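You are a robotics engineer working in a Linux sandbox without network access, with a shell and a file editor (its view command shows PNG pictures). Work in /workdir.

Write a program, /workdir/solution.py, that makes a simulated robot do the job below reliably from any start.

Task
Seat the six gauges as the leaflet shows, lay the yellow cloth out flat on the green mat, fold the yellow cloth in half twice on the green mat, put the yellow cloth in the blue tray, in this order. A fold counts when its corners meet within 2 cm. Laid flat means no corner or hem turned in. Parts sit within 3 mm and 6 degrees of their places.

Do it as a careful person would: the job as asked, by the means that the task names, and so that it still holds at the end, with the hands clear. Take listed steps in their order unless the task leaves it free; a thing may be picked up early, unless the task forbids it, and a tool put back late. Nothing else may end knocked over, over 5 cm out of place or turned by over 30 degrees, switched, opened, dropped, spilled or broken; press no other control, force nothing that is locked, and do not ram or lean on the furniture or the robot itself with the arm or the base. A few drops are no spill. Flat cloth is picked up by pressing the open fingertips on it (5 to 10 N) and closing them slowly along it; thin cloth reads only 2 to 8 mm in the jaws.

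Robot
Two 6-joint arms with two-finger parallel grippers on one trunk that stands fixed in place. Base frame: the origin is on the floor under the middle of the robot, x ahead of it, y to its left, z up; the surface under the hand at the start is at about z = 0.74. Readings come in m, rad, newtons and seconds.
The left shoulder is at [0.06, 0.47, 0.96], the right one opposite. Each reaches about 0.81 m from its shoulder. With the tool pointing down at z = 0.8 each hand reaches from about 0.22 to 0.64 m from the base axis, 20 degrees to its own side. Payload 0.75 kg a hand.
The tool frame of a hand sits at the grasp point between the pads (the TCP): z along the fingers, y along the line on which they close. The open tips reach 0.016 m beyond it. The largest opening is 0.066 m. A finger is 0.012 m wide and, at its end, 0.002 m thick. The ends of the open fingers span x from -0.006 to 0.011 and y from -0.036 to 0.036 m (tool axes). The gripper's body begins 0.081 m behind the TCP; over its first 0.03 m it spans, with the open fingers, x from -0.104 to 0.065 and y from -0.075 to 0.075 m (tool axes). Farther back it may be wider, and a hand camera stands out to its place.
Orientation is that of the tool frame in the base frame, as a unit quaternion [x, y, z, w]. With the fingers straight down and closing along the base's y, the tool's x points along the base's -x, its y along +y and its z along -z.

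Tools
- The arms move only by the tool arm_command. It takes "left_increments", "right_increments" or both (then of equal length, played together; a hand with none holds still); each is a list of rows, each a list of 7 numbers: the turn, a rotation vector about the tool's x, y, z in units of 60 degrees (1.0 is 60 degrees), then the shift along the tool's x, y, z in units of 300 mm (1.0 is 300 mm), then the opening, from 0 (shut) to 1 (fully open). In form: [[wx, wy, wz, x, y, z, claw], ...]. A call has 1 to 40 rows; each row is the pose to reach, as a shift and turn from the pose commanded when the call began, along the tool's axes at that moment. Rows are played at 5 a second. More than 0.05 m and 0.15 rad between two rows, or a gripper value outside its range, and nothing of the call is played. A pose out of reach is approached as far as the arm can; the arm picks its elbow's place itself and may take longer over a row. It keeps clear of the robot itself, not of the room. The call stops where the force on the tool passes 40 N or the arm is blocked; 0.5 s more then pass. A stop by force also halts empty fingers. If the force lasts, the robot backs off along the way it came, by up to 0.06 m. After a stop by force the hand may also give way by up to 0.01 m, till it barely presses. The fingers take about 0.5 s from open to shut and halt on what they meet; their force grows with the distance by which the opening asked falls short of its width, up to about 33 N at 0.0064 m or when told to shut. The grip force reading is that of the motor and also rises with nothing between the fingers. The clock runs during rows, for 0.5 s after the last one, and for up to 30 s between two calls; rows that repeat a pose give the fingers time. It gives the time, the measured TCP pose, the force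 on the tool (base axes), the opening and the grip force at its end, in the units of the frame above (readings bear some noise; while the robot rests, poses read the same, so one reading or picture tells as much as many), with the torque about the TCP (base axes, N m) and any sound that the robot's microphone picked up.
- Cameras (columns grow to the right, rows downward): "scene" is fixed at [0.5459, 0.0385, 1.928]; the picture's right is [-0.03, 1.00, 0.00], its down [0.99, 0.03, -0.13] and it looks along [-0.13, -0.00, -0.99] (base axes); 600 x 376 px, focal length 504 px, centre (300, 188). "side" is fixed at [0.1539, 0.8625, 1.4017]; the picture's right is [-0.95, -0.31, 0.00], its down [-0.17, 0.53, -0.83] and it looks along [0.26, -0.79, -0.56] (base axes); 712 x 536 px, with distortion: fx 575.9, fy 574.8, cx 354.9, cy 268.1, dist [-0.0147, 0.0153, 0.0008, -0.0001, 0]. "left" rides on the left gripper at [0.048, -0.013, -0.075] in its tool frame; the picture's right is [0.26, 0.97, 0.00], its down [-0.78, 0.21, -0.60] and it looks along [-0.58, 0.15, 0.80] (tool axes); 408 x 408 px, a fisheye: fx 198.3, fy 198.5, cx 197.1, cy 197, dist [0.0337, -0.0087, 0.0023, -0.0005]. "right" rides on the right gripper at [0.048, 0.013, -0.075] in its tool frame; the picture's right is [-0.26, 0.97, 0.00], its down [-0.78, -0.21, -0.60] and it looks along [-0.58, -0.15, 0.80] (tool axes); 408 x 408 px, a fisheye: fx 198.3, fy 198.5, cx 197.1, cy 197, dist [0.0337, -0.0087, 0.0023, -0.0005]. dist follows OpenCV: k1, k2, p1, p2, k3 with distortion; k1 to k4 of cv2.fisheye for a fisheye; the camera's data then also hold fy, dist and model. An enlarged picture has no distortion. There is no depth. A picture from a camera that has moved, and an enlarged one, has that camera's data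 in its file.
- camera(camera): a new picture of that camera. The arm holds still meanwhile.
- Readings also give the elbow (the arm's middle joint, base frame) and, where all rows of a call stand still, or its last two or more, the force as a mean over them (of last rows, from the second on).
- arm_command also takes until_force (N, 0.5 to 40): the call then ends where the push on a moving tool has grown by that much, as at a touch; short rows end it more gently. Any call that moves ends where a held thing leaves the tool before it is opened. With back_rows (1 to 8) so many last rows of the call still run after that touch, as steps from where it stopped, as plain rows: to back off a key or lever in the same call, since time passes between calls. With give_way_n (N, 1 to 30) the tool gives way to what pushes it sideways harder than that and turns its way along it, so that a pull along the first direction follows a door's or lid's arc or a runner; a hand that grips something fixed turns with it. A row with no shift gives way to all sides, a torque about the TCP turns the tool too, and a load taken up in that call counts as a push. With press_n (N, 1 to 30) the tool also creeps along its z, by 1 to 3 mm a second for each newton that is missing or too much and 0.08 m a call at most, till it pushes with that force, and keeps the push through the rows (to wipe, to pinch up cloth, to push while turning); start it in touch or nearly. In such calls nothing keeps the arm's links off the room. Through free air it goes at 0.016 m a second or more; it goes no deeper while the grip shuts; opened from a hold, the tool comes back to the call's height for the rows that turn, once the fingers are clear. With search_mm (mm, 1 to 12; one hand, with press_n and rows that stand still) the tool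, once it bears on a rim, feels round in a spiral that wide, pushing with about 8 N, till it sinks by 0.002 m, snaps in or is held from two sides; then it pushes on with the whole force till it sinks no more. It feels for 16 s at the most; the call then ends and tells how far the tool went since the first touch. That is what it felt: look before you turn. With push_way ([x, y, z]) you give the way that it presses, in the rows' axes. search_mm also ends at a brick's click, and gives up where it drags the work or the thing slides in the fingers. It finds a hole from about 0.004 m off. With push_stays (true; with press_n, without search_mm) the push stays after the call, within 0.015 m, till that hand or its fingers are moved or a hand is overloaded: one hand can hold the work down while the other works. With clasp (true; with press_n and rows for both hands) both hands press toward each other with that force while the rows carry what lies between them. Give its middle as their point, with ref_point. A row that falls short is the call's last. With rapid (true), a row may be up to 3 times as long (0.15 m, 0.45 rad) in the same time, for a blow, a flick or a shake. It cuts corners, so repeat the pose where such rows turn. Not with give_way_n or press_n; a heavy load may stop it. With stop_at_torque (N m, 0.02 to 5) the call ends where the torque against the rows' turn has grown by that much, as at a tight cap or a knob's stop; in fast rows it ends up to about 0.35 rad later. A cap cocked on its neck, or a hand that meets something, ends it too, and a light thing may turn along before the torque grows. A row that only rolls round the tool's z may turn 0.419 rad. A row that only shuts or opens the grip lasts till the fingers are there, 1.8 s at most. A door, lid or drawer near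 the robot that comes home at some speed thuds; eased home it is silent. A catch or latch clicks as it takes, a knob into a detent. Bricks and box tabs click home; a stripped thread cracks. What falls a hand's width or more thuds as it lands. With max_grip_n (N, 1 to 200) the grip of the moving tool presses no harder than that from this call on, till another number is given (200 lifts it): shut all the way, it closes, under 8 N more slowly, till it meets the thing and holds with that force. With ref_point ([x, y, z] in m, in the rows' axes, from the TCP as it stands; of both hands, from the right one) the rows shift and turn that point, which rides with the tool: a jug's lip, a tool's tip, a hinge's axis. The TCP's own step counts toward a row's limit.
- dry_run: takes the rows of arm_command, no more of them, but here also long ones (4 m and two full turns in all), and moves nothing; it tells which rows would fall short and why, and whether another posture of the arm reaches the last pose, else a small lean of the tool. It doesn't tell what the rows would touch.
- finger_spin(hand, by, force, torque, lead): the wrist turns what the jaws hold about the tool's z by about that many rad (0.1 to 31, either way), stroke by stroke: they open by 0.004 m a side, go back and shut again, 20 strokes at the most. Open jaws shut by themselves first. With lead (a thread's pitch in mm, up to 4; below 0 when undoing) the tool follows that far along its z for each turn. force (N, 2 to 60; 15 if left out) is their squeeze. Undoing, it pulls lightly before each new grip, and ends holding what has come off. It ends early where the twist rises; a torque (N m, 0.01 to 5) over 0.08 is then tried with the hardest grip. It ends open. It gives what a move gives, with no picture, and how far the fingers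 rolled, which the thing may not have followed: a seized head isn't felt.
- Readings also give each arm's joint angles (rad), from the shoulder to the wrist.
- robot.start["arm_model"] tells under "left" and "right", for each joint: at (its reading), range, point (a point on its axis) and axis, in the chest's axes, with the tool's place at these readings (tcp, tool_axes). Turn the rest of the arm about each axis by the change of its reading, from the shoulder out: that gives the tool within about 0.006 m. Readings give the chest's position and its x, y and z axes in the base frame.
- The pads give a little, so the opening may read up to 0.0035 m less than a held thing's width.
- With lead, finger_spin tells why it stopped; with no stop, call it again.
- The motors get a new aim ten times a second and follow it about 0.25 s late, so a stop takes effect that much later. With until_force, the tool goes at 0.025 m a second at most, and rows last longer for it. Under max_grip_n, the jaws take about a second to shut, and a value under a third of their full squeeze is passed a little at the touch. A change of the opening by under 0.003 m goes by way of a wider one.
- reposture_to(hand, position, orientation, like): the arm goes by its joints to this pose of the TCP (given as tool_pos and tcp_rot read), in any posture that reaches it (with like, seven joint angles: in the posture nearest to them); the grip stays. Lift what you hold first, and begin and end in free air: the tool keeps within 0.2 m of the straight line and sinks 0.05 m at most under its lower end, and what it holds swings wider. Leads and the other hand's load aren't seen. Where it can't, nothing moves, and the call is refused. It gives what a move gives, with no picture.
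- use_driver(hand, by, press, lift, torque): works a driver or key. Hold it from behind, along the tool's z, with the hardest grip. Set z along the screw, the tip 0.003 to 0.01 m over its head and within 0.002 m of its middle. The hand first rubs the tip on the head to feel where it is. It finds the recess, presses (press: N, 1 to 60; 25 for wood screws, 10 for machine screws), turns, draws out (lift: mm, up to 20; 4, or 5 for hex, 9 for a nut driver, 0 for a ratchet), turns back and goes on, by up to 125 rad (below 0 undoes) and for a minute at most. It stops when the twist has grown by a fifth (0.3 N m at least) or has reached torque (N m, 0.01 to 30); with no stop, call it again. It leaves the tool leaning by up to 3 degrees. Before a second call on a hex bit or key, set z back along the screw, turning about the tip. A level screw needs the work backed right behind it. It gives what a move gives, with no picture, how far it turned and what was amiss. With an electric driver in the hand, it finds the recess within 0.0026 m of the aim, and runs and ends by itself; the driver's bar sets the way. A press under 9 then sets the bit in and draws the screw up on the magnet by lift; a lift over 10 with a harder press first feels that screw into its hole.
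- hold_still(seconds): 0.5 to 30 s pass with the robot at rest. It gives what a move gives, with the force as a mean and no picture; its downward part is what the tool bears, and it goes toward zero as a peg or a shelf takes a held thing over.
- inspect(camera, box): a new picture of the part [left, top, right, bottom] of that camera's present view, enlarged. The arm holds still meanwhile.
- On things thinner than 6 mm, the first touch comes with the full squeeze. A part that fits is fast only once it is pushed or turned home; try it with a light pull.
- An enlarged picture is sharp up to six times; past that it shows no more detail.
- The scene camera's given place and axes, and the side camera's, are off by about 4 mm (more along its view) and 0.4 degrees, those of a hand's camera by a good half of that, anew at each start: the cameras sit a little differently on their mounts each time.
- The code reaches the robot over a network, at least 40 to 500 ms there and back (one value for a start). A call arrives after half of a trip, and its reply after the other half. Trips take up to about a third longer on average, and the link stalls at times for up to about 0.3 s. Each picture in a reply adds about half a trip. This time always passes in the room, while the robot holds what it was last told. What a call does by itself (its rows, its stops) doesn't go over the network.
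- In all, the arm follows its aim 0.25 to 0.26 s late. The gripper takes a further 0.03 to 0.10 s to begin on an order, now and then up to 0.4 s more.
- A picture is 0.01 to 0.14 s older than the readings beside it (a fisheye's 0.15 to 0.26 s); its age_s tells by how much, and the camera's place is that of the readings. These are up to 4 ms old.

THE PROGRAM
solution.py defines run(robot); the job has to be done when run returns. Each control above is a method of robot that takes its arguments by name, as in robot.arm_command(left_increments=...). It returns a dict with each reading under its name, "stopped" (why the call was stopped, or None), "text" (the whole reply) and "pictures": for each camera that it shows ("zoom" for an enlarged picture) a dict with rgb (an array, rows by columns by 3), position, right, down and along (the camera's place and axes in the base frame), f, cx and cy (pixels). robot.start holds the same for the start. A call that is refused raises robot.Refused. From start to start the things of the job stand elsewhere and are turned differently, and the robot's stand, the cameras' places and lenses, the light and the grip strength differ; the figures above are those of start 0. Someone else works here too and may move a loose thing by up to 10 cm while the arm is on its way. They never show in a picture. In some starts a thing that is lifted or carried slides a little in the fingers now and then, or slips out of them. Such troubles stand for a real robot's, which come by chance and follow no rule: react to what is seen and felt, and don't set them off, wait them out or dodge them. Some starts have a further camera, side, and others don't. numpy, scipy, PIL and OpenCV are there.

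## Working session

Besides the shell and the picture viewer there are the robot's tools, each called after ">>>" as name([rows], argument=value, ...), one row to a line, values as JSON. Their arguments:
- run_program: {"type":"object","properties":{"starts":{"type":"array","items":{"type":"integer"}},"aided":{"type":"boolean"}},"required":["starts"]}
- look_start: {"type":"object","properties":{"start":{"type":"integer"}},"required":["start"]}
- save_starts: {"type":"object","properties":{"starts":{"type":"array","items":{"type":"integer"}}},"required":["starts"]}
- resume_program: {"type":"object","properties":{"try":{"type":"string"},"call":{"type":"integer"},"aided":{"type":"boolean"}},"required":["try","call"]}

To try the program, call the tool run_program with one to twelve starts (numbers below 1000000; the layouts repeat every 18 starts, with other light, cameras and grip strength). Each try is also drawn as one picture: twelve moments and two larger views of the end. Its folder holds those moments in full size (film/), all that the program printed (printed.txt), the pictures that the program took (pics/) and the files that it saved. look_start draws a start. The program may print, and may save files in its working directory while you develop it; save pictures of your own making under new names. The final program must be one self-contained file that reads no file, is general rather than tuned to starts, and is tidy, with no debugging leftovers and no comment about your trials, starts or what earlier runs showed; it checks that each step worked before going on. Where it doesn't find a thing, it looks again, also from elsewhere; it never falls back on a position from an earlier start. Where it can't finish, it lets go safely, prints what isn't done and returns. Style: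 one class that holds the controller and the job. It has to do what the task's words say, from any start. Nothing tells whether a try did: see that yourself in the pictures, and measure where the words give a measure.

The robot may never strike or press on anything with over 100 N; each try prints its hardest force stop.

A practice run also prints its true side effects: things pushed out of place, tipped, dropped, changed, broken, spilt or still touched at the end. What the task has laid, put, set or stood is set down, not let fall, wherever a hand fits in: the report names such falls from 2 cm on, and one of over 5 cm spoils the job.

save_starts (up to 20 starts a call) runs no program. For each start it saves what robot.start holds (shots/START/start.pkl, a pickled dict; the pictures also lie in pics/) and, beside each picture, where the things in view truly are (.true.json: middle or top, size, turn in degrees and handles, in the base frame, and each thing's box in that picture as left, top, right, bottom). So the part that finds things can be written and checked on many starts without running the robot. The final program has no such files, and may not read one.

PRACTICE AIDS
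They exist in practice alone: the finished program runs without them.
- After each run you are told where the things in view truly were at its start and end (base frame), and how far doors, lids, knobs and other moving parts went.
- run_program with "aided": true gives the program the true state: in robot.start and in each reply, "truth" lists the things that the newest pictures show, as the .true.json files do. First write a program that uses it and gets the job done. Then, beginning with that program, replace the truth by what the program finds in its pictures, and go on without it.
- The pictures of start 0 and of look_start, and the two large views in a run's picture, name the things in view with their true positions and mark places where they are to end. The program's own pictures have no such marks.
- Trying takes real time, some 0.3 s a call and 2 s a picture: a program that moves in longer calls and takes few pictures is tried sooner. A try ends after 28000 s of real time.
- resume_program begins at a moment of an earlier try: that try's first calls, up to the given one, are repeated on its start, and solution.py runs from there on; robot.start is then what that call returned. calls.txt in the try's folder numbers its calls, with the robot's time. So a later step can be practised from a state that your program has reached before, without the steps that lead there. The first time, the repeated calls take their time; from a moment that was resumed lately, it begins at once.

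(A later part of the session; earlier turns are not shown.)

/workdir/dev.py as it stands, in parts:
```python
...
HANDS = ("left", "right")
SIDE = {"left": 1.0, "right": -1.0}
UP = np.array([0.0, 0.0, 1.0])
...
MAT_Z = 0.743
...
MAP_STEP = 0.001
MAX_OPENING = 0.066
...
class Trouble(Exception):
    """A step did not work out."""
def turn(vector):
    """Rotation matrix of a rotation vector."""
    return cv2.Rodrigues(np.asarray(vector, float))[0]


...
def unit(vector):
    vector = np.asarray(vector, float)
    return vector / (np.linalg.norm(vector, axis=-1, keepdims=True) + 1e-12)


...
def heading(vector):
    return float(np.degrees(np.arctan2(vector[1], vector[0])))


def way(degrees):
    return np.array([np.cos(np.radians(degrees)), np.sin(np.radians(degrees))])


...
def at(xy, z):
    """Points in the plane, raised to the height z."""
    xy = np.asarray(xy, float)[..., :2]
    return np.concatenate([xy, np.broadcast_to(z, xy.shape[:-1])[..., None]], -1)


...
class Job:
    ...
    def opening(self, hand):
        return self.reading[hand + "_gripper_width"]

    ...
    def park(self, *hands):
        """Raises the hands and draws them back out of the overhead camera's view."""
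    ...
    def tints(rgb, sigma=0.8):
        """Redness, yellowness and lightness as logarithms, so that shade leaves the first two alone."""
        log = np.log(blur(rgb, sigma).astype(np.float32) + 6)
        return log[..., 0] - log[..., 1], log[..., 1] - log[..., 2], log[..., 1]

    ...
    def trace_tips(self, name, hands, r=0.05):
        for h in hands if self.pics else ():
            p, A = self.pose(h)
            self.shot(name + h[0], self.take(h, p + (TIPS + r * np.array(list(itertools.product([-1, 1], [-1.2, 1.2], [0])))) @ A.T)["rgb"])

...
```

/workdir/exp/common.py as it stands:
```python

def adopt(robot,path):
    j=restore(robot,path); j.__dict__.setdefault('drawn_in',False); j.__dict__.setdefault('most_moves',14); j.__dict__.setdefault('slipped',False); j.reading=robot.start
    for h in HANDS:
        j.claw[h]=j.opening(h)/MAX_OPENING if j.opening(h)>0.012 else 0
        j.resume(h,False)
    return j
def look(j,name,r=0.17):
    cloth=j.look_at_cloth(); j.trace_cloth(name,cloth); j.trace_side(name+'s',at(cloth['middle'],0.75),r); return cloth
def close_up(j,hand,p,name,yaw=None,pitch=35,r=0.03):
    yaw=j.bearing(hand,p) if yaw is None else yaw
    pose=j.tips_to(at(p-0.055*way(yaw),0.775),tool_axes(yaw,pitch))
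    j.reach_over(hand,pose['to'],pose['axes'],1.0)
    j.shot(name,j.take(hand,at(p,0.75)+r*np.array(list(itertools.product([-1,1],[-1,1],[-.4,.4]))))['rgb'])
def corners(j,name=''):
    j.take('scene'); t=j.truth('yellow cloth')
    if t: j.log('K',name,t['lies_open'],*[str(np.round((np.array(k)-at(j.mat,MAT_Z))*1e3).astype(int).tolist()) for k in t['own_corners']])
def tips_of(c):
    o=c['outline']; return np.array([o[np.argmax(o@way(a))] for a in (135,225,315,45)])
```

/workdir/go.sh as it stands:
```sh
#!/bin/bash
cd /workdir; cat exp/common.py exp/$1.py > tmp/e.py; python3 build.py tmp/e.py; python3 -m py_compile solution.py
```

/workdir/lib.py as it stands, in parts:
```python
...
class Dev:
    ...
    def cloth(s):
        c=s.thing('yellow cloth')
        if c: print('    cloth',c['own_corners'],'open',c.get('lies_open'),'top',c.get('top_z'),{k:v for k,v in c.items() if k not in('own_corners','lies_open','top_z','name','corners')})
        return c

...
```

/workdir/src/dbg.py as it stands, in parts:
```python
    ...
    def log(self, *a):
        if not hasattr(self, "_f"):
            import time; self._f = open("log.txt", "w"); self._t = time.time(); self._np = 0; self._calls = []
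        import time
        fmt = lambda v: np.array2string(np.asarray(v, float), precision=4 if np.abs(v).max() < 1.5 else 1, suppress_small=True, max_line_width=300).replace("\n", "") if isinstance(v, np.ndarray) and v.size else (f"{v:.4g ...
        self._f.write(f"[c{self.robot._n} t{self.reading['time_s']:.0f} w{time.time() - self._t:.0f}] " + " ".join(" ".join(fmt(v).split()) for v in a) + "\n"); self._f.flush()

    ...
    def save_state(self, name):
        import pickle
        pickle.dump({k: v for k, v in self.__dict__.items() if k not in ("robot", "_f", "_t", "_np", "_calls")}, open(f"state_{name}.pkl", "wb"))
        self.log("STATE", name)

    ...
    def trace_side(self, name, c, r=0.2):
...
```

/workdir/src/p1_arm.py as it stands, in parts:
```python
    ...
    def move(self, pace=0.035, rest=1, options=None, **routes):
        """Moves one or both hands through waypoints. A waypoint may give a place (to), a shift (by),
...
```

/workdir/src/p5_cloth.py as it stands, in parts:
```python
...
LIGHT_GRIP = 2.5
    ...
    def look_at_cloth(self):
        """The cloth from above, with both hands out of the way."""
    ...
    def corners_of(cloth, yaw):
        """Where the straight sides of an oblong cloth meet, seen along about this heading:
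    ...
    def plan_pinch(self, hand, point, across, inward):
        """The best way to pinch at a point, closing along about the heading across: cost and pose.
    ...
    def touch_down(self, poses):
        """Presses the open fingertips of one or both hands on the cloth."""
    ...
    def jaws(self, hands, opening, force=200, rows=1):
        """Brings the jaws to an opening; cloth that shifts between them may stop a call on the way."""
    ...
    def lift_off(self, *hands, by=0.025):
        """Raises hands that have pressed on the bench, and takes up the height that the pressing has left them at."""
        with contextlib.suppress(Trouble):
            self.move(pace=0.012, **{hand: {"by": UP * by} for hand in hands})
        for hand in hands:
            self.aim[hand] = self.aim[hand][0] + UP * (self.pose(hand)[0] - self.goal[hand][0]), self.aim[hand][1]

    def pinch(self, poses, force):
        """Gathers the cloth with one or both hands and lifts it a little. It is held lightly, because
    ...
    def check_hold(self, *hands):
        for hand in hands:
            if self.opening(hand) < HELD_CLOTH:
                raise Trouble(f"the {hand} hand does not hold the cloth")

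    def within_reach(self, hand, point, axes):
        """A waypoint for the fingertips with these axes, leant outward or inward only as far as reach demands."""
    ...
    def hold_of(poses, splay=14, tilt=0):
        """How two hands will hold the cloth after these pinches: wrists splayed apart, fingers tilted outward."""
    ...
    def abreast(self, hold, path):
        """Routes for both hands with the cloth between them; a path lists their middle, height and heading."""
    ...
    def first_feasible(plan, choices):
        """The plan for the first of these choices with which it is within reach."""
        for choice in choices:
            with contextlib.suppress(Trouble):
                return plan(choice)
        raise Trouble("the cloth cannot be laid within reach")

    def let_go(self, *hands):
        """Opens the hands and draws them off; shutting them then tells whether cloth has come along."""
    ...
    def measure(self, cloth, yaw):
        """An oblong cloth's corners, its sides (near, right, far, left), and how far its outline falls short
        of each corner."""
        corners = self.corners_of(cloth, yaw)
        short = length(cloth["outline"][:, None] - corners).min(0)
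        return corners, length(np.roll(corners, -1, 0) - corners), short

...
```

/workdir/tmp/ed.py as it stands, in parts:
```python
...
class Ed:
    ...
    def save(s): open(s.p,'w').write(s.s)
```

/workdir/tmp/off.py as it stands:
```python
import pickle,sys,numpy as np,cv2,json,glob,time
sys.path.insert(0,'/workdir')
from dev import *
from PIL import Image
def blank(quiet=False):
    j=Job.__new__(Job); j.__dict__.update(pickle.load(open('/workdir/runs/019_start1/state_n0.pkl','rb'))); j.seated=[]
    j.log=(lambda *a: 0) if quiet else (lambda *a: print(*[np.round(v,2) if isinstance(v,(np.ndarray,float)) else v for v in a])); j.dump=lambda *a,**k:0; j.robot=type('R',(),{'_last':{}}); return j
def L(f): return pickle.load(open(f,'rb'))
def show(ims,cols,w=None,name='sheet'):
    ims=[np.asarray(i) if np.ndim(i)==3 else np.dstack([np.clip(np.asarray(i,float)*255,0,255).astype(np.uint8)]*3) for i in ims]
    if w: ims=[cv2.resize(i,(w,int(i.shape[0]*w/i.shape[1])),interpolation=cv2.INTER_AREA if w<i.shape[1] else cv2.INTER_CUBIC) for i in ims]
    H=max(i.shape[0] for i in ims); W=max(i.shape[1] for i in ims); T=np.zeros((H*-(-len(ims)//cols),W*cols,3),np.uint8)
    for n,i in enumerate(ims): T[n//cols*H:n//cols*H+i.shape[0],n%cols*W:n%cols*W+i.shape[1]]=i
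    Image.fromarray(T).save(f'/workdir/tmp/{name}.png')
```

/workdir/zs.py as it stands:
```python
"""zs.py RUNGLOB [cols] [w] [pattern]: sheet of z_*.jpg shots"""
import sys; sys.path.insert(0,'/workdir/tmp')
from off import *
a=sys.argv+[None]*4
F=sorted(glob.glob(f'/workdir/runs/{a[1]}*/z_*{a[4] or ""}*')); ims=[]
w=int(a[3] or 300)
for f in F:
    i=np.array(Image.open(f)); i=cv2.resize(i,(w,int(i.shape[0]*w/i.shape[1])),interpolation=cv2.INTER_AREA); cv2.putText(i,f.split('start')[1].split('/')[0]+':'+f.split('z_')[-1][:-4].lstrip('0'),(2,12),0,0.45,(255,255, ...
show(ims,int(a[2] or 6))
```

```bash
cd /workdir && cp src/p6_fold.py tmp/p6_old.py && cat > src/p6_fold.py <<'EOF'
#BEGIN CONSTANTS
FOLD_YAW = 45
#END CONSTANTS
    # ---------------------------------------------------------------- folding

    def half_line(self, cloth, near, far, inward):
        """The point of a side hem that halves it: at the middle stripe if that shows, else between its corners."""
        along, middle = unit(far - near), (near + far) / 2
        slides, depths = np.arange(-0.025, 0.0251, MAP_STEP), np.arange(-0.02, 0.045, MAP_STEP)
        points = middle + slides[:, None, None] * along + depths[:, None] * inward
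        cells = np.moveaxis((points - cloth["origin"]) / MAP_STEP, -1, 0)
        inside = ndimage.map_coordinates(cloth["mask"].astype(np.float32), cells, order=1)
        red = ndimage.map_coordinates(self.tints(cloth["image"])[0], cells, order=1)[:, (inside > 0.9).all(0)][:, 4:].mean(1)
        slide = slides[red.argmax()] if red.max() > np.median(red) + 0.025 else 0.0
        self.log("half", slide, red.max() - np.median(red))  #dbg
        return middle + slide * along + (depths[-1] - inside.sum(1).mean() * MAP_STEP) * inward

    def fold_once(self, cloth):
        """Lifts the cloth by its half line, so that it hangs double, and draws it down onto the mat at a slant."""
        corners, poses = self.corners_of(cloth, 0), {}
        across = unit(corners[0] + corners[3] - corners[1] - corners[2])
        for hand, near, far in zip(HANDS, corners[:2], corners[:1:-1]):
            inward = -SIDE[hand] * across
            poses[hand] = self.plan_pinch(hand, self.half_line(cloth, near, far, inward) + 0.014 * inward, heading(across) - 90, heading(inward))[1]
        if not all(poses.values()):
            raise Trouble("the cloth's half line is out of reach")
        hold = self.hold_of(poses)
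        hold = hold._replace(span=hold.span - 0.005)
        crease = self.mat + [-0.01, 0] - 0.06 * way(FOLD_YAW)
        path = [(crease + far * way(FOLD_YAW), z, FOLD_YAW * part) for far, z, part in
                ((0.17, 0.89, 0.7), (0.15, 0.86, 0.8), (0.08, 0.835, 1), (0.035, 0.79, 1), (0, 0.754, 1))]
        hang, lay = self.abreast(hold, [(hold.middle, 0.895, hold.yaw), path[0]]), self.abreast(hold, path[1:])
        self.pinch(poses, LIGHT_GRIP)
        self.move(pace=0.025, rest=4, **hang)
        self.check_hold(*HANDS)
        self.trace_side("hang", at(crease + 0.1, 0.85))  #dbg
        self.move(pace=0.02, **lay)
        self.let_go(*HANDS)
EOF
cat > exp/e40.py <<'EOF'
def run(robot):
    j=adopt(robot,'/workdir/runs/078_start55/state_b1.pkl')
    c=look(j,'a'); corners(j,'flat')
    j.fold_once(c)
    c=look(j,'b'); corners(j,'half'); j.log(*j.measure(c,45)); j.save_state('half')
EOF
./go.sh e40; cat src/dbg.py | head -80; grep -n "def " src/p1_arm.py src/p3_room.py; sed -n '/def tips_to/,/def reach_over/p' src/p3_room.py
```

```text
    # debugging aids (not in the final build)
    def log(self, *a):
        if not hasattr(self, "_f"):
            import time; self._f = open("log.txt", "w"); self._t = time.time(); self._np = 0; self._calls = []
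        import time
        fmt = lambda v: np.array2string(np.asarray(v, float), precision=4 if np.abs(v).max() < 1.5 else 1, suppress_small=True, max_line_width=300).replace("\n", "") if isinstance(v, np.ndarray) and v.size else (f"{v:.4g}" if isinstance(v, (float, np.floating)) else str(v))
        self._f.write(f"[c{self.robot._n} t{self.reading['time_s']:.0f} w{time.time() - self._t:.0f}] " + " ".join(" ".join(fmt(v).split()) for v in a) + "\n"); self._f.flush()

    def trace_call(self, rows, options):
        r = self.reading
        import pickle
        with open("calls.pkl", "ab") as f:
            for h in rows: pickle.dump(dict(h=h, aim=self.inverse(h, *self.aim[h], self.read_joints(h), true=False), q=self.read_joints(h), J=self.forward(h, self.read_joints(h))[2], F=r[h + "_ft_force"], T=r[h + "_torque"], opt=options, stopped=r["stopped"]), f)
        extra = [l for l in r["text"].split("\n") if not l.startswith(("time_s", "left_", "right_", "chest", "left joints", "right joints", "stops so far"))]
        self.log("  mv", len(next(iter(rows.values()))), *[f"{h[0]}:{np.round(self.pose(h)[0], 3).tolist()} e{np.round((self.pose(h)[0] - self.goal[h][0]) * 1e3, 1).tolist()} F{np.round(r[h + '_ft_force']).astype(int).tolist()} w{self.opening(h) * 1e3:.1f} g{r[h + '_finger_force']}".replace(", ", ",") for h in rows], *([options] if options else []), *extra)

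    def trace_picture(self, camera, picture):
        pass

    def dump(self, name, **data):
        import pickle
        self.log("dump", name)
        pickle.dump(data, open(f"d_{self.robot._n:04d}_{name}.pkl", "wb"))

    def save_state(self, name):
        import pickle
        pickle.dump({k: v for k, v in self.__dict__.items() if k not in ("robot", "_f", "_t", "_np", "_calls")}, open(f"state_{name}.pkl", "wb"))
        self.log("STATE", name)

    def truth(self, name):
        for t in self.robot._last.get("truth", []):
            if t["name"] == name: return t


    def before_pinch(self, hand, pose):
        t = self.truth("yellow cloth")
        if t:
            p = pose["to"] + pose["axes"] @ TIPS; k = np.array(t["own_corners"]); c = k[length(k - p).argmin()]
            self.log("corner-from-pinch", hand, (c - p) * 1e3)

    pics = False

    def shot(self, name, rgb):
        cv2.imwrite(f"z_{self.robot._n:04d}_{name}.jpg", rgb[..., ::-1])

    def trace_mask(self, name, image, mask):
        if self.pics:
            v = image.copy(); cv2.drawContours(v, cv2.findContours(mask.astype(np.uint8), 0, 1)[0], -1, (255, 0, 255)); self.shot(name, v)

    def trace_tips(self, name, hands, r=0.05):
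        for h in hands if self.pics else ():
            p, A = self.pose(h)
            self.shot(name + h[0], self.take(h, p + (TIPS + r * np.array(list(itertools.product([-1, 1], [-1.2, 1.2], [0])))) @ A.T)["rgb"])

    def trace_side(self, name, c, r=0.2):
        if not self.pics: return
        if "side" not in self.frames:
            try: self.frames["side"] = self.wrap_picture(self.robot.camera(camera="side")["pictures"]["side"], "side")
            except Exception: self.frames["side"] = None
        if self.frames["side"] is None: return
        px = self.project(self.frames["side"], np.asarray(c) + r * np.array(list(itertools.product([-.8, .8], [-1, 1], [-.7, .7]))))
        self.shot(name, self.enlarge("side", np.clip(px.min(0), 0, [690, 510]), np.clip(px.max(0), 20, [712, 536]))["rgb"])

    def trace_cloth(self, name, cloth):
        t = self.truth("yellow cloth"); rect = cv2.minAreaRect((cloth["outline"] * 1e3).astype(np.float32))
        self.log("CLOTH", name, "area", cloth["area"] / 0.09, "rect", np.sort(rect[1]), round(wrap(rect[2], 90)), "mid", cloth["middle"] - self.mat)
        if t:
            k = np.array(t["own_corners"])
            self.log("  TRUE", t["lies_open"], t["top_z"], "gaps", np.array([round(length(a - b) * 1e3) for a, b in itertools.combinations(k, 2)]), "z", (k[:, 2] - MAT_Z) * 1e3)
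        self.shot(name, cloth["image"]); self.save_state(name)

    def trace_pair(self, pair):
        t = self.truth("yellow cloth")
        if t: self.log("  true corner dist", *[round(length(np.array(t["own_corners"])[:, :2] - g["at"]).min() * 1e3) for g in pair])
src/p1_arm.py:3:    def __init__(self, robot):
src/p1_arm.py:31:    def opening(self, hand):
src/p1_arm.py:34:    def forward(self, hand, joints):
src/p1_arm.py:47:    def true_forward(self, hand, joints):
src/p1_arm.py:55:    def inverse(self, hand, place, axes, joints, true=True):
src/p1_arm.py:66:    def read_joints(self, hand):
src/p1_arm.py:73:    def pose(self, hand):
src/p1_arm.py:77:    def learn_pose(self, hand, joints, place, axes, noise):
src/p1_arm.py:90:    def lag(self, hand, joints, slide):
src/p1_arm.py:97:    def stretch(self, hand, place, axes):
src/p1_arm.py:106:    def bearing(self, hand, place):
src/p1_arm.py:109:    def least_pitch(self, hand, place, yaw, limit=0.555, most=80):
src/p1_arm.py:117:    def easy_axes(self, hand, place, yaw=None, pitch=0):
src/p1_arm.py:126:    def plan(self, routes, pace):
src/p1_arm.py:150:    def move(self, pace=0.035, rest=1, options=None, **routes):
src/p1_arm.py:169:    def play(self, aims, rest, options):
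src/p1_arm.py:201:    def resume(self, hand, exact):
src/p1_arm.py:209:    def trim(self, hand, point=np.zeros(3), share=1.0):
src/p1_arm.py:214:    def regain_posture(self, hand, place, axes):
src/p1_arm.py:225:    def park(self, *hands):
src/p3_room.py:4:    def gripper_shape(opening):
src/p3_room.py:6:        def block(x, y, z, counts):
src/p3_room.py:20:    def clearance(self, place, axes, opening, posts):
src/p3_room.py:29:    def hand_gap(self, poses):
src/p3_room.py:35:    def tips_to(point, axes, **more):
src/p3_room.py:39:    def tips(self, hand):
src/p3_room.py:43:    def reach_over(self, hand, place, axes, claw):
    def tips_to(point, axes, **more):
        """A waypoint that brings the fingertips, rather than the grasp point, to a point."""
        return {"to": np.asarray(point) - axes @ TIPS, "axes": axes, **more}

    def tips(self, hand):
        place, axes = self.goal[hand]
        return place + axes @ TIPS

    def reach_over(self, hand, place, axes, claw):
```

>>> resume_program(try="078_start55", call=290, aided=true)

```text
start 55: the program ran to its end; ended at 575 s after 24 calls; force stops 0; side effects: none; picture: runs/089_start55/film.png
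truly, at the start (base frame, m): green plug gauge middle [0.341, 0.231, 0.778], turned -74.0 degrees; orange plug gauge middle [0.33, 0.326, 0.778], turned -102.0 degrees; blue plug gauge middle [0.43, 0.564, 0.778], turned 67.0 degrees; black plug gauge middle [0.47, 0.445, 0.778], turned -1.0 degrees; small ring gauge middle [0.372, 0.417, 0.748], turned -155.0 degrees; large ring gauge middle [0.526, 0.507, 0.75], turned 5.0 degrees; yellow cloth middle [0.414, -0.378, 0.759], its own corners [[0.354, -0.329, 0.765], [0.393, -0.428, 0.742], [0.354, -0.422, 0.741], [0.449, -0.274, 0.741]], 19% lying open; green mat top [0.511, 0.02, 0.743], turned 90.0 degrees; cloth tray top [0.636, -0.315, 0.744], turned -90.0 degrees; gauge stand middle [0.586, 0.355, 0.762], turned -90.0 degrees; blue tray middle [0.636, -0.315, 0.755], turned -90.0 degrees
truly, at the end (base frame, m): green plug gauge middle [0.614, 0.43, 0.792], turned 6.0 degrees; orange plug gauge middle [0.615, 0.382, 0.792], turned -141.0 degrees; blue plug gauge middle [0.616, 0.331, 0.792], turned 80.0 degrees; black plug gauge middle [0.617, 0.279, 0.792], turned -47.0 degrees; small ring gauge middle [0.56, 0.4, 0.778], turned -152.0 degrees; large ring gauge middle [0.561, 0.308, 0.78], turned -27.0 degrees; yellow cloth middle [0.507, 0.027, 0.746], its own corners [[0.654, -0.032, 0.762], [0.645, -0.038, 0.756], [0.448, 0.177, 0.744], [0.45, 0.178, 0.745]], 50% lying open; green mat top [0.511, 0.02, 0.743], turned 90.0 degrees; cloth tray top [0.636, -0.315, 0.744], turned -90.0 degrees
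```

```bash
cd /workdir && grep -v " mv " runs/089_start55/log.txt | cut -c1-260; python3 zs.py 089 2 450; sed -n '/def plan(self, routes/,/def resume/p' src/p1_arm.py
```

```text
[c1 t536 w0] tray [ 0.6345 -0.3088] 0 (0.20399996638298035, 0.20799997448921204)
[c3 t536 w1] dump cloth
[c3 t536 w1] CLOTH a area 0.9852 rect [301.1 301.5] -1 mid [-0.0019 -0.0268]
[c3 t536 w1] TRUE 1 0.752 gaps [275. 415. 295. 285. 400. 298.] z [3. 1. 1. 1.]
[c3 t536 w1] STATE a
[c4 t536 w2] K flat 1 [136, -186, 3] [-138, -165, 1] [-144, 120, 1] [154, 108, 1]
[c4 t536 w2] half -0.005 0.05251
[c4 t536 w2] half -0.004 0.05384
[c6 t541 w6] locate left 0.17 [0.0154 0.0194 0.5781] [ 0.2915 -0.0969 0.0779]
[c7 t541 w7] locate right 0.55 [0.4677 0.0893 0.0781] [-0.0182 0.0239 -0.0751]
[c13 t554 w36] PINCH l3.0mm/3N r3.0mm/3N
[c21 t573 w75] tray [ 0.6345 -0.3088] 0 (0.20399999618530273, 0.20800000429153442)
[c23 t573 w76] dump cloth
[c23 t573 w76] CLOTH b area 0.4892 rect [154.8 299.8] -44 mid [-0.0032 0.0064]
[c23 t573 w76] TRUE 0.5 0.762 gaps [ 12. 294. 293. 292. 291. 2.] z [19. 13. 1. 2.]
[c23 t573 w76] STATE b
[c24 t573 w76] K half 0.5 [146, -57, 19] [137, -63, 13] [-60, 152, 1] [-58, 153, 2]
[c24 t573 w76] [[ 0.3485 0.0798] [ 0.5575 -0.1206] [ 0.6666 -0.0193] [ 0.4511 0.1887]] [0.2895 0.1489 0.2995 0.1497] [0.0008 0.0013 0.0081 0.0077]
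[c24 t573 w76] STATE half
    def plan(self, routes, pace):
        """Cuts the hands' waypoints into equally many true poses, all within reach, with their openings."""
        paths = {hand: [] for hand in routes}
        now = {hand: (*self.goal[hand], self.claw[hand]) for hand in routes}
        for points in zip(*routes.values()):
            ends, rows = {}, 1
            for hand, point in zip(routes, points):
                place, axes, claw = now[hand]
                ends[hand] = (np.asarray(point.get("to", place), float) + point.get("by", 0.0),
                              point.get("axes", axes), point.get("claw", claw))
                rows = max(rows, point.get("rows", 1), length(ends[hand][0] - place) / pace,
                           length(turn_of(axes.T @ ends[hand][1])) / min(0.13, 8 * pace))
            for hand in routes:
                (place, axes, claw), end = now[hand], ends[hand]
                spin = turn_of(axes.T @ end[1])
                for part in np.linspace(0, 1, int(np.ceil(rows - 1e-6)) + 1)[1:]:
                    between, turned = place + part * (end[0] - place), axes @ turn(part * spin)
                    wrist = between - WRIST_LENGTH * turned[:, 2] - self.chain[hand]["point"][1]
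                    excess = length(wrist[:2]) - np.sqrt(max(0.0, FULL_REACH ** 2 - wrist[2] ** 2))
                    between[:2] -= max(0.0, excess) * unit(wrist[:2])
                    paths[hand].append((between, turned, claw + part * (end[2] - claw)))
            now = ends
        return paths

    def move(self, pace=0.035, rest=1, options=None, **routes):
        """Moves one or both hands through waypoints. A waypoint may give a place (to), a shift (by),
        an orientation (axes), an opening (claw) and a least number of rows."""
        routes = {hand: route if isinstance(route, list) else [route] for hand, route in routes.items()}
        paths, aims, ends = self.plan(routes, pace), {}, {}
        for hand, path in paths.items():
            joints, slide = self.joints[hand], self.slide[hand]
            aims[hand] = [(*self.aim[hand], self.claw[hand])]
            for place, axes, claw in path:
                before, joints = joints, self.inverse(hand, place - self.offset[hand], axes, joints)
                if abs(joints[3]) > max(2.3, abs(before[3])):
                    raise Trouble(f"the {hand} wrist would have to flip")
                slide = np.clip(slide + (joints - before) / 0.002, -1, 1)
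                aims[hand].append((*self.forward(hand, joints + self.lag(hand, joints, slide))[:2], claw))
            ends[hand] = joints, slide, path[-1][:2]
        for hand in paths:
            self.joints[hand], self.slide[hand], self.goal[hand] = ends[hand]
        self.play(aims, rest, options or {})

    def play(self, aims, rest, options):
        """Sends motor aims as rows; it is trouble if they are stopped or end far from the goal."""
        rows = {hand: [] for hand in aims}
        for pairs in zip(*(zip(aim, aim[1:]) for aim in aims.values())):
            spins = [turn_of(start[1].T @ end[1]) for start, end in pairs]
            count = max(max(length(end[0] - start[0]) / 0.048, length(spin) / 0.145, 1.0)
                        for (start, end), spin in zip(pairs, spins))
            for hand, (start, end), spin in zip(aims, pairs, spins):
                for part in np.linspace(0, 1, int(np.ceil(count)) + 1)[1:]:
                    rows[hand].append((start[0] + part * (end[0] - start[0]), start[1] @ turn(part * spin),
                                       start[2] + part * (end[2] - start[2])))
        rows = {hand: path + path[-1:] * rest for hand, path in rows.items()}
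        for first in range(0, len(next(iter(rows.values()))), 40):
            call = {}
            for hand, path in rows.items():
                place, axes = self.aim[hand]
                call[hand + "_increments"] = [
                    np.r_[turn_of(axes.T @ row[1]) / (np.pi / 3), (row[0] - place) @ axes / 0.3,
                          np.clip(row[2], 0, 1)].tolist() for row in path[first:first + 40]]
            self.reading = self.robot.arm_command(**call, **options)
            for hand, path in rows.items():
                last = path[first:first + 40][-1]
                self.aim[hand], self.claw[hand] = last[:2], last[2]
            self.trace_call(rows, options)  #dbg
            if self.reading["stopped"] or "out of reach" in self.reading["text"]:
                short = max(length(self.pose(hand)[0] - self.goal[hand][0]) for hand in rows)
                for hand in rows:
                    self.resume(hand, exact=bool(self.reading["stopped"]))
                if self.reading["stopped"] or short > 0.025:
                    raise Trouble(self.reading["stopped"] or "a pose is out of reach")
                return

    def resume(self, hand, exact):
```

View /workdir/tmp/sheet.png

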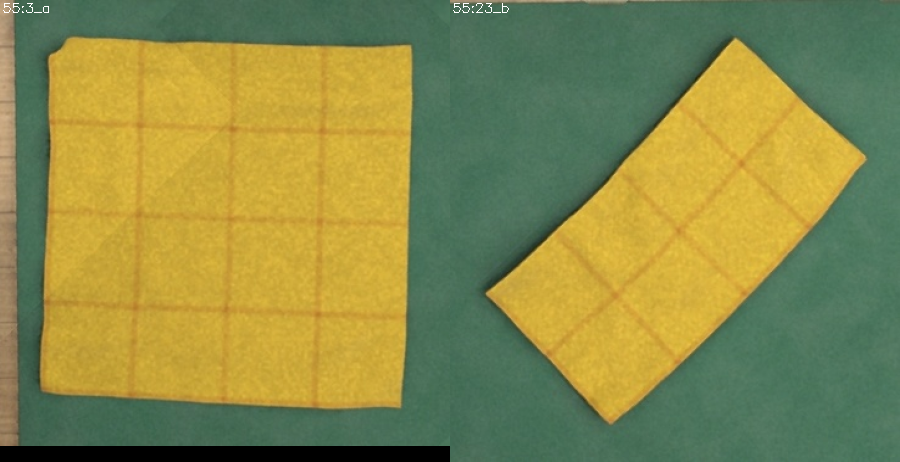

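```bash
cd /workdir && cat >> src/p6_fold.py <<'EOF'

    def fold_again(self, cloth, depth=0.008, short=0.016):
        """Takes the strip by the middle of its right end and turns that over onto its left end."""
        corners = self.corners_of(cloth, FOLD_YAW)
        start, end = corners[1:3].mean(0), corners[[0, 3]].mean(0)
        along = unit(end - start)
        pose = self.plan_pinch("right", start + depth * along, heading(along), heading(along))[1]
        if not pose:
            raise Trouble("the cloth's end is out of reach")
        self.log("pinch axes", pose["axes"][:, 2], pose["axes"][:, 1])  #dbg
        axis = at(way(heading(along) + 90), 0)
        route = [self.within_reach("right", at(start + part * (end - short * along - start), MAT_Z + height), turn(axis * np.radians(tilt)) @ pose["axes"])
                 for part, height, tilt in ((0.15, 0.06, -10), (0.38, 0.105, 0), (0.6, 0.105, 20), (0.8, 0.065, 35), (0.95, 0.03, 40), (1, 0.012, 40))]
        self.pinch({"right": pose}, LIGHT_GRIP)
        self.move(pace=0.02, right=route[:2])
        self.check_hold("right")
        self.trace_side("up", at(cloth["middle"], 0.8), 0.15)  #dbg
        self.move(pace=0.02, right=route[2:])
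        self.trace_side("down", at(cloth["middle"], 0.8), 0.15)  #dbg
        self.let_go("right")
EOF
cat > exp/e41.py <<'EOF'
def run(robot):
    j=adopt(robot,'/workdir/runs/089_start55/state_half.pkl'); j.pics=True
    c=look(j,'a')
    j.fold_again(c)
    c=look(j,'b',0.12); corners(j,'quarter'); j.log(*j.measure(c,45)); j.save_state('quarter')
EOF
./go.sh e41; tail -2 runs/089_start55/calls.txt | cut -c1-200
```

```text
313 574.1 s inspect
314 574.4 s camera
```

>>> resume_program(try="089_start55", call=314, aided=true)

```text
start 55: the program crashed; ended at 576 s after 5 calls; force stops 0; side effects: none; picture: runs/090_start55/film.png
truly, at the start (base frame, m): green plug gauge middle [0.341, 0.231, 0.778], turned -74.0 degrees; orange plug gauge middle [0.33, 0.326, 0.778], turned -102.0 degrees; blue plug gauge middle [0.43, 0.564, 0.778], turned 67.0 degrees; black plug gauge middle [0.47, 0.445, 0.778], turned -1.0 degrees; small ring gauge middle [0.372, 0.417, 0.748], turned -155.0 degrees; large ring gauge middle [0.526, 0.507, 0.75], turned 5.0 degrees; yellow cloth middle [0.414, -0.378, 0.759], its own corners [[0.354, -0.329, 0.765], [0.393, -0.428, 0.742], [0.354, -0.422, 0.741], [0.449, -0.274, 0.741]], 19% lying open; green mat top [0.511, 0.02, 0.743], turned 90.0 degrees; cloth tray top [0.636, -0.315, 0.744], turned -90.0 degrees; gauge stand middle [0.586, 0.355, 0.762], turned -90.0 degrees; blue tray middle [0.636, -0.315, 0.755], turned -90.0 degrees
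truly, at the end (base frame, m): green plug gauge middle [0.614, 0.43, 0.792], turned 6.0 degrees; orange plug gauge middle [0.615, 0.382, 0.792], turned -141.0 degrees; blue plug gauge middle [0.616, 0.331, 0.792], turned 80.0 degrees; black plug gauge middle [0.617, 0.279, 0.792], turned -47.0 degrees; small ring gauge middle [0.56, 0.4, 0.778], turned -152.0 degrees; large ring gauge middle [0.561, 0.308, 0.78], turned -27.0 degrees; yellow cloth middle [0.507, 0.027, 0.746], its own corners [[0.654, -0.032, 0.762], [0.645, -0.038, 0.756], [0.448, 0.177, 0.744], [0.45, 0.178, 0.745]], 50% lying open; green mat top [0.511, 0.02, 0.743], turned 90.0 degrees; cloth tray top [0.636, -0.315, 0.744], turned -90.0 degrees
Traceback (most recent call last):
  File "solution.py", line 1853, in run
    j.fold_again(c)
    ~~~~~~~~~~~~^^^
  File "solution.py", line 1729, in fold_again
    route = [self.within_reach("right", at(start + part * (end - short * along - start), MAT_Z + height), turn(axis * np.radians(tilt)) @ pose["axes"])
             ~~~~~~~~~~~~~~~~~^^^^^^^^^^^^^^^^^^^^^^^^^^^^^^^^^^^^^^^^^^^^^^^^^^^^^^^^^^^^^^^^^^^^^^^^^^^^^^^^^^^^^^^^^^^^^^^^^^^^^^^^^^^^^^^^^^^^^^^^^
  File "solution.py", line 1399, in within_reach
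    raise Trouble(f"the {hand} hand cannot reach {np.round(point, 2)}")
<run_path>.Trouble: the right hand cannot reach [0.42 0.11 0.77]
```

```bash
cd /workdir && grep -v " mv " runs/090_start55/log.txt | cut -c1-260; python3 zs.py 090 4 300
```

```text
[c1 t574 w0] tray [ 0.6345 -0.3088] 0 (0.20399999618530273, 0.20800000429153442)
[c3 t574 w1] dump cloth
[c3 t574 w1] CLOTH a area 0.4892 rect [155. 299.8] -44 mid [-0.0032 0.0065]
[c3 t574 w1] TRUE 0.5 0.762 gaps [ 12. 294. 293. 292. 291. 2.] z [19. 13. 1. 2.]
[c3 t574 w1] STATE a
[c5 t574 w4] pinch axes [ 0.3942 0.4167 -0.8192] [-0.7265 0.6872 0. ]
```

```bash
cd /workdir && python3 - <<'EOF'
import sys; sys.path.insert(0,'tmp'); from ed import Ed
e=Ed('p6_fold.py')
e.sub('''        route = [self.within_reach("right", at(start + part * (end - short * along - start), MAT_Z + height), turn(axis * np.radians(tilt)) @ pose["axes"])
                 for part, height, tilt in ((0.15, 0.06, -10), (0.38, 0.105, 0), (0.6, 0.105, 20), (0.8, 0.065, 35), (0.95, 0.03, 40), (1, 0.012, 40))]
''','''        route = [self.first_feasible(lambda tilt: self.within_reach("right", at(start + part * (end - short * along - start), MAT_Z + height),
                                                                    turn(axis * np.radians(tilt)) @ pose["axes"]), range(most, -30, -5))
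                 for part, height, most in ((0.15, 0.06, -10), (0.38, 0.105, 0), (0.6, 0.105, 20), (0.8, 0.065, 35), (0.95, 0.03, 40), (1, 0.012, 40))]
        self.log("dirs", *[p["axes"][:, 2] for p in route])  #dbg
''')
e.sub('crease = self.mat + [-0.01, 0] - 0.06 * way(FOLD_YAW)','crease = self.mat + [-0.025, -0.035] - 0.06 * way(FOLD_YAW)')
e.save()
EOF
./go.sh e41
```

```text
(no output)
```

>>> resume_program(try="089_start55", call=314, aided=true)

```text
start 55: the program ran to its end; ended at 609 s after 27 calls; force stops 0; side effects: none; picture: runs/091_start55/film.png
truly, at the start (base frame, m): green plug gauge middle [0.341, 0.231, 0.778], turned -74.0 degrees; orange plug gauge middle [0.33, 0.326, 0.778], turned -102.0 degrees; blue plug gauge middle [0.43, 0.564, 0.778], turned 67.0 degrees; black plug gauge middle [0.47, 0.445, 0.778], turned -1.0 degrees; small ring gauge middle [0.372, 0.417, 0.748], turned -155.0 degrees; large ring gauge middle [0.526, 0.507, 0.75], turned 5.0 degrees; yellow cloth middle [0.414, -0.378, 0.759], its own corners [[0.354, -0.329, 0.765], [0.393, -0.428, 0.742], [0.354, -0.422, 0.741], [0.449, -0.274, 0.741]], 19% lying open; green mat top [0.511, 0.02, 0.743], turned 90.0 degrees; cloth tray top [0.636, -0.315, 0.744], turned -90.0 degrees; gauge stand middle [0.586, 0.355, 0.762], turned -90.0 degrees; blue tray middle [0.636, -0.315, 0.755], turned -90.0 degrees
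truly, at the end (base frame, m): green plug gauge middle [0.614, 0.43, 0.792], turned 6.0 degrees; orange plug gauge middle [0.615, 0.382, 0.792], turned -141.0 degrees; blue plug gauge middle [0.616, 0.331, 0.792], turned 80.0 degrees; black plug gauge middle [0.617, 0.279, 0.792], turned -47.0 degrees; small ring gauge middle [0.56, 0.4, 0.778], turned -152.0 degrees; large ring gauge middle [0.561, 0.308, 0.78], turned -27.0 degrees; yellow cloth middle [0.47, 0.075, 0.75], its own corners [[0.431, 0.181, 0.744], [0.564, 0.083, 0.755], [0.449, 0.176, 0.744], [0.469, 0.17, 0.747]], 31% lying open; green mat top [0.511, 0.02, 0.743], turned 90.0 degrees; cloth tray top [0.636, -0.315, 0.744], turned -90.0 degrees
```

```bash
cd /workdir && grep -v " mv " runs/091_start55/log.txt | cut -c1-260; python3 zs.py 091 4 300
```

```text
[c1 t574 w0] tray [ 0.6345 -0.3088] 0 (0.20399999618530273, 0.20800000429153442)
[c3 t574 w2] dump cloth
[c3 t574 w2] CLOTH a area 0.4893 rect [155.1 299.8] -44 mid [-0.0032 0.0064]
[c3 t574 w2] TRUE 0.5 0.762 gaps [ 12. 294. 293. 292. 291. 2.] z [19. 13. 1. 2.]
[c3 t574 w2] STATE a
[c5 t574 w4] pinch axes [ 0.3942 0.4167 -0.8192] [-0.7264 0.6873 0. ]
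[c5 t574 w4] dirs [ 0.2918 0.5152 -0.8058] [ 0.3942 0.4167 -0.8192] [ 0.5963 0.2221 -0.7714] [ 0.7906 0.1713 -0.5879] [ 0.7782 0.275 -0.5646] [ 0.7284 0.319 -0.6063]
[c7 t581 w9] locate right 0.28 [-0.8246 -0.2692 -0.0102] [-0.0734 0.0179 -0.1138]
[c13 t590 w44] PINCH r2.6mm/4N
[c24 t608 w82] tray [ 0.6345 -0.3088] 0 (0.20399996638298035, 0.20799997448921204)
[c25 t608 w83] dump cloth
[c25 t608 w83] CLOTH b area 0.2944 rect [171.6 211.9] -32 mid [-0.0422 0.0569]
[c25 t608 w83] TRUE 0.31 0.771 gaps [166. 19. 40. 148. 129. 21.] z [ 1. 12. 1. 4.]
[c25 t608 w83] STATE b
[c27 t608 w84] K quarter 0.31 [-77, 156, 1] [56, 58, 12] [-59, 151, 1] [-39, 145, 4]
[c27 t608 w84] [[ 0.3612 0.074 ] [ 0.4478 -0.0193] [ 0.6074 0.0667] [ 0.4231 0.1977]] [0.1273 0.1812 0.2261 0.1383] [0.0001 0.0037 0.0246 0.0124]
[c27 t608 w84] STATE quarter
```

View /workdir/tmp/sheet.png

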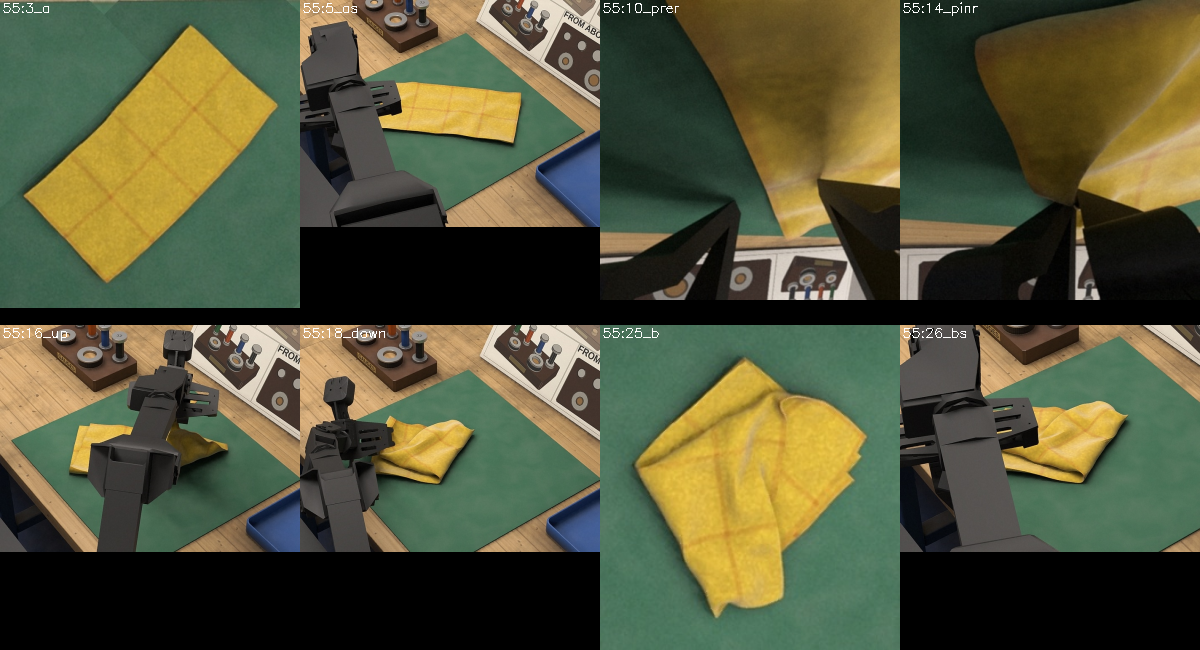

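```bash
cd /workdir && cat >> exp/common.py <<'EOF'
def trial(j,name,hand,point,across,shift=0.0,press=6.5,opening=0.05,up=0.04,gathered=0.006):
    pose=j.plan_pinch(hand,point,across,across)[1]
    if not pose: j.log(name,'no reach'); return
    pose['claw']=opening/MAX_OPENING
    j.touch_down({hand:pose})
    if press!=6.5:
        j.move(rest=0,options={'press_n':press,'push_way':(-UP@j.goal[hand][1]).tolist()},**{hand:{'rows':5}})
    j.trace_tips(name+'pre',[hand])
    try: j.move(rest=2,options={'max_grip_n':200},**{hand:{'claw':gathered/MAX_OPENING,'rows':6,'by':at(shift*way(across),0)}})
    except Trouble as t: j.log('stopped',t); j.jaws([hand],gathered,rows=2)
    j.jaws([hand],0,LIGHT_GRIP); j.lift_off(hand,by=up)
    j.log('TRIAL',name,f"{j.opening(hand)*1e3:.1f}mm/{j.reading[hand+'_finger_force']:.0f}N"); corners(j,name)
    j.trace_tips(name,[hand]); j.trace_side(name+'s',at(point,0.76),0.08)
    j.move(pace=0.015,**{hand:{'by':-UP*(up-0.01)}}); j.let_go(hand)
EOF
cat > exp/e42.py <<'EOF'
def run(robot):
    j=adopt(robot,'/workdir/runs/089_start55/state_half.pkl'); j.pics=True
    c=j.look_at_cloth(); k=j.corners_of(c,45); u=unit(k[2]-k[3]); v=unit(k[0]-k[3])
    trial(j,'ridge','left',k[3]+0.04*u+0.014*v,heading(u))
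    j.park('left')
    trial(j,'across','left',k[3]+0.15*u+0.012*v,heading(v),shift=0.012)
    j.park('left')
    trial(j,'end','right',k[1]+0.07*-v+0.012*-u,heading(-u),shift=0.02)
    look(j,'b')
EOF
./go.sh e42
```

```text
(no output)
```

>>> resume_program(try="089_start55", call=314, aided=true)

```text
start 55: the program ran to its end; ended at 662 s after 60 calls; force stops 0; side effects: none; picture: runs/092_start55/film.png
truly, at the start (base frame, m): green plug gauge middle [0.341, 0.231, 0.778], turned -74.0 degrees; orange plug gauge middle [0.33, 0.326, 0.778], turned -102.0 degrees; blue plug gauge middle [0.43, 0.564, 0.778], turned 67.0 degrees; black plug gauge middle [0.47, 0.445, 0.778], turned -1.0 degrees; small ring gauge middle [0.372, 0.417, 0.748], turned -155.0 degrees; large ring gauge middle [0.526, 0.507, 0.75], turned 5.0 degrees; yellow cloth middle [0.414, -0.378, 0.759], its own corners [[0.354, -0.329, 0.765], [0.393, -0.428, 0.742], [0.354, -0.422, 0.741], [0.449, -0.274, 0.741]], 19% lying open; green mat top [0.511, 0.02, 0.743], turned 90.0 degrees; cloth tray top [0.636, -0.315, 0.744], turned -90.0 degrees; gauge stand middle [0.586, 0.355, 0.762], turned -90.0 degrees; blue tray middle [0.636, -0.315, 0.755], turned -90.0 degrees
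truly, at the end (base frame, m): green plug gauge middle [0.614, 0.43, 0.792], turned 6.0 degrees; orange plug gauge middle [0.615, 0.382, 0.792], turned -141.0 degrees; blue plug gauge middle [0.616, 0.331, 0.792], turned 80.0 degrees; black plug gauge middle [0.617, 0.279, 0.792], turned -47.0 degrees; small ring gauge middle [0.56, 0.4, 0.778], turned -152.0 degrees; large ring gauge middle [0.561, 0.308, 0.78], turned -27.0 degrees; yellow cloth middle [0.514, 0.036, 0.748], its own corners [[0.655, -0.006, 0.744], [0.626, -0.047, 0.756], [0.45, 0.177, 0.745], [0.48, 0.162, 0.744]], 46% lying open; green mat top [0.511, 0.02, 0.743], turned 90.0 degrees; cloth tray top [0.636, -0.315, 0.744], turned -90.0 degrees
```

```bash
cd /workdir && grep -E "TRIAL| K |reach|stopped" runs/092_start55/log.txt | cut -c1-260; python3 zs.py 092 4 300
```

```text
[c11 t591 w32] TRIAL ridge 3.6mm/3N
[c12 t591 w33] K ridge 0.5 [151, -20, 4] [138, -61, 13] [-60, 152, 1] [-37, 133, 22]
[c27 t615 w75] mv 8 l:[0.547,0.069,0.764] e[7.1,-1.2,0.4] F[10,-9,1] w6.6 g0.4 {'max_grip_n': 200} stopped in row 7 (left hand): the held thing left the tool; the commanded pose is now the measured one
[c27 t615 w75] stopped stopped in row 7 (left hand): the held thing left the tool; the commanded pose is now the measured one
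[c30 t620 w84] TRIAL across 3.3mm/3N
[c31 t620 w85] K across 0.48 [141, 9, 1] [137, -62, 14] [-58, 153, 1] [-30, 136, 1]
[c47 t647 w129] TRIAL end 4.0mm/3N
[c48 t647 w129] K end 0.45 [147, -31, 1] [118, -69, 19] [-58, 152, 2] [-28, 137, 1]
```

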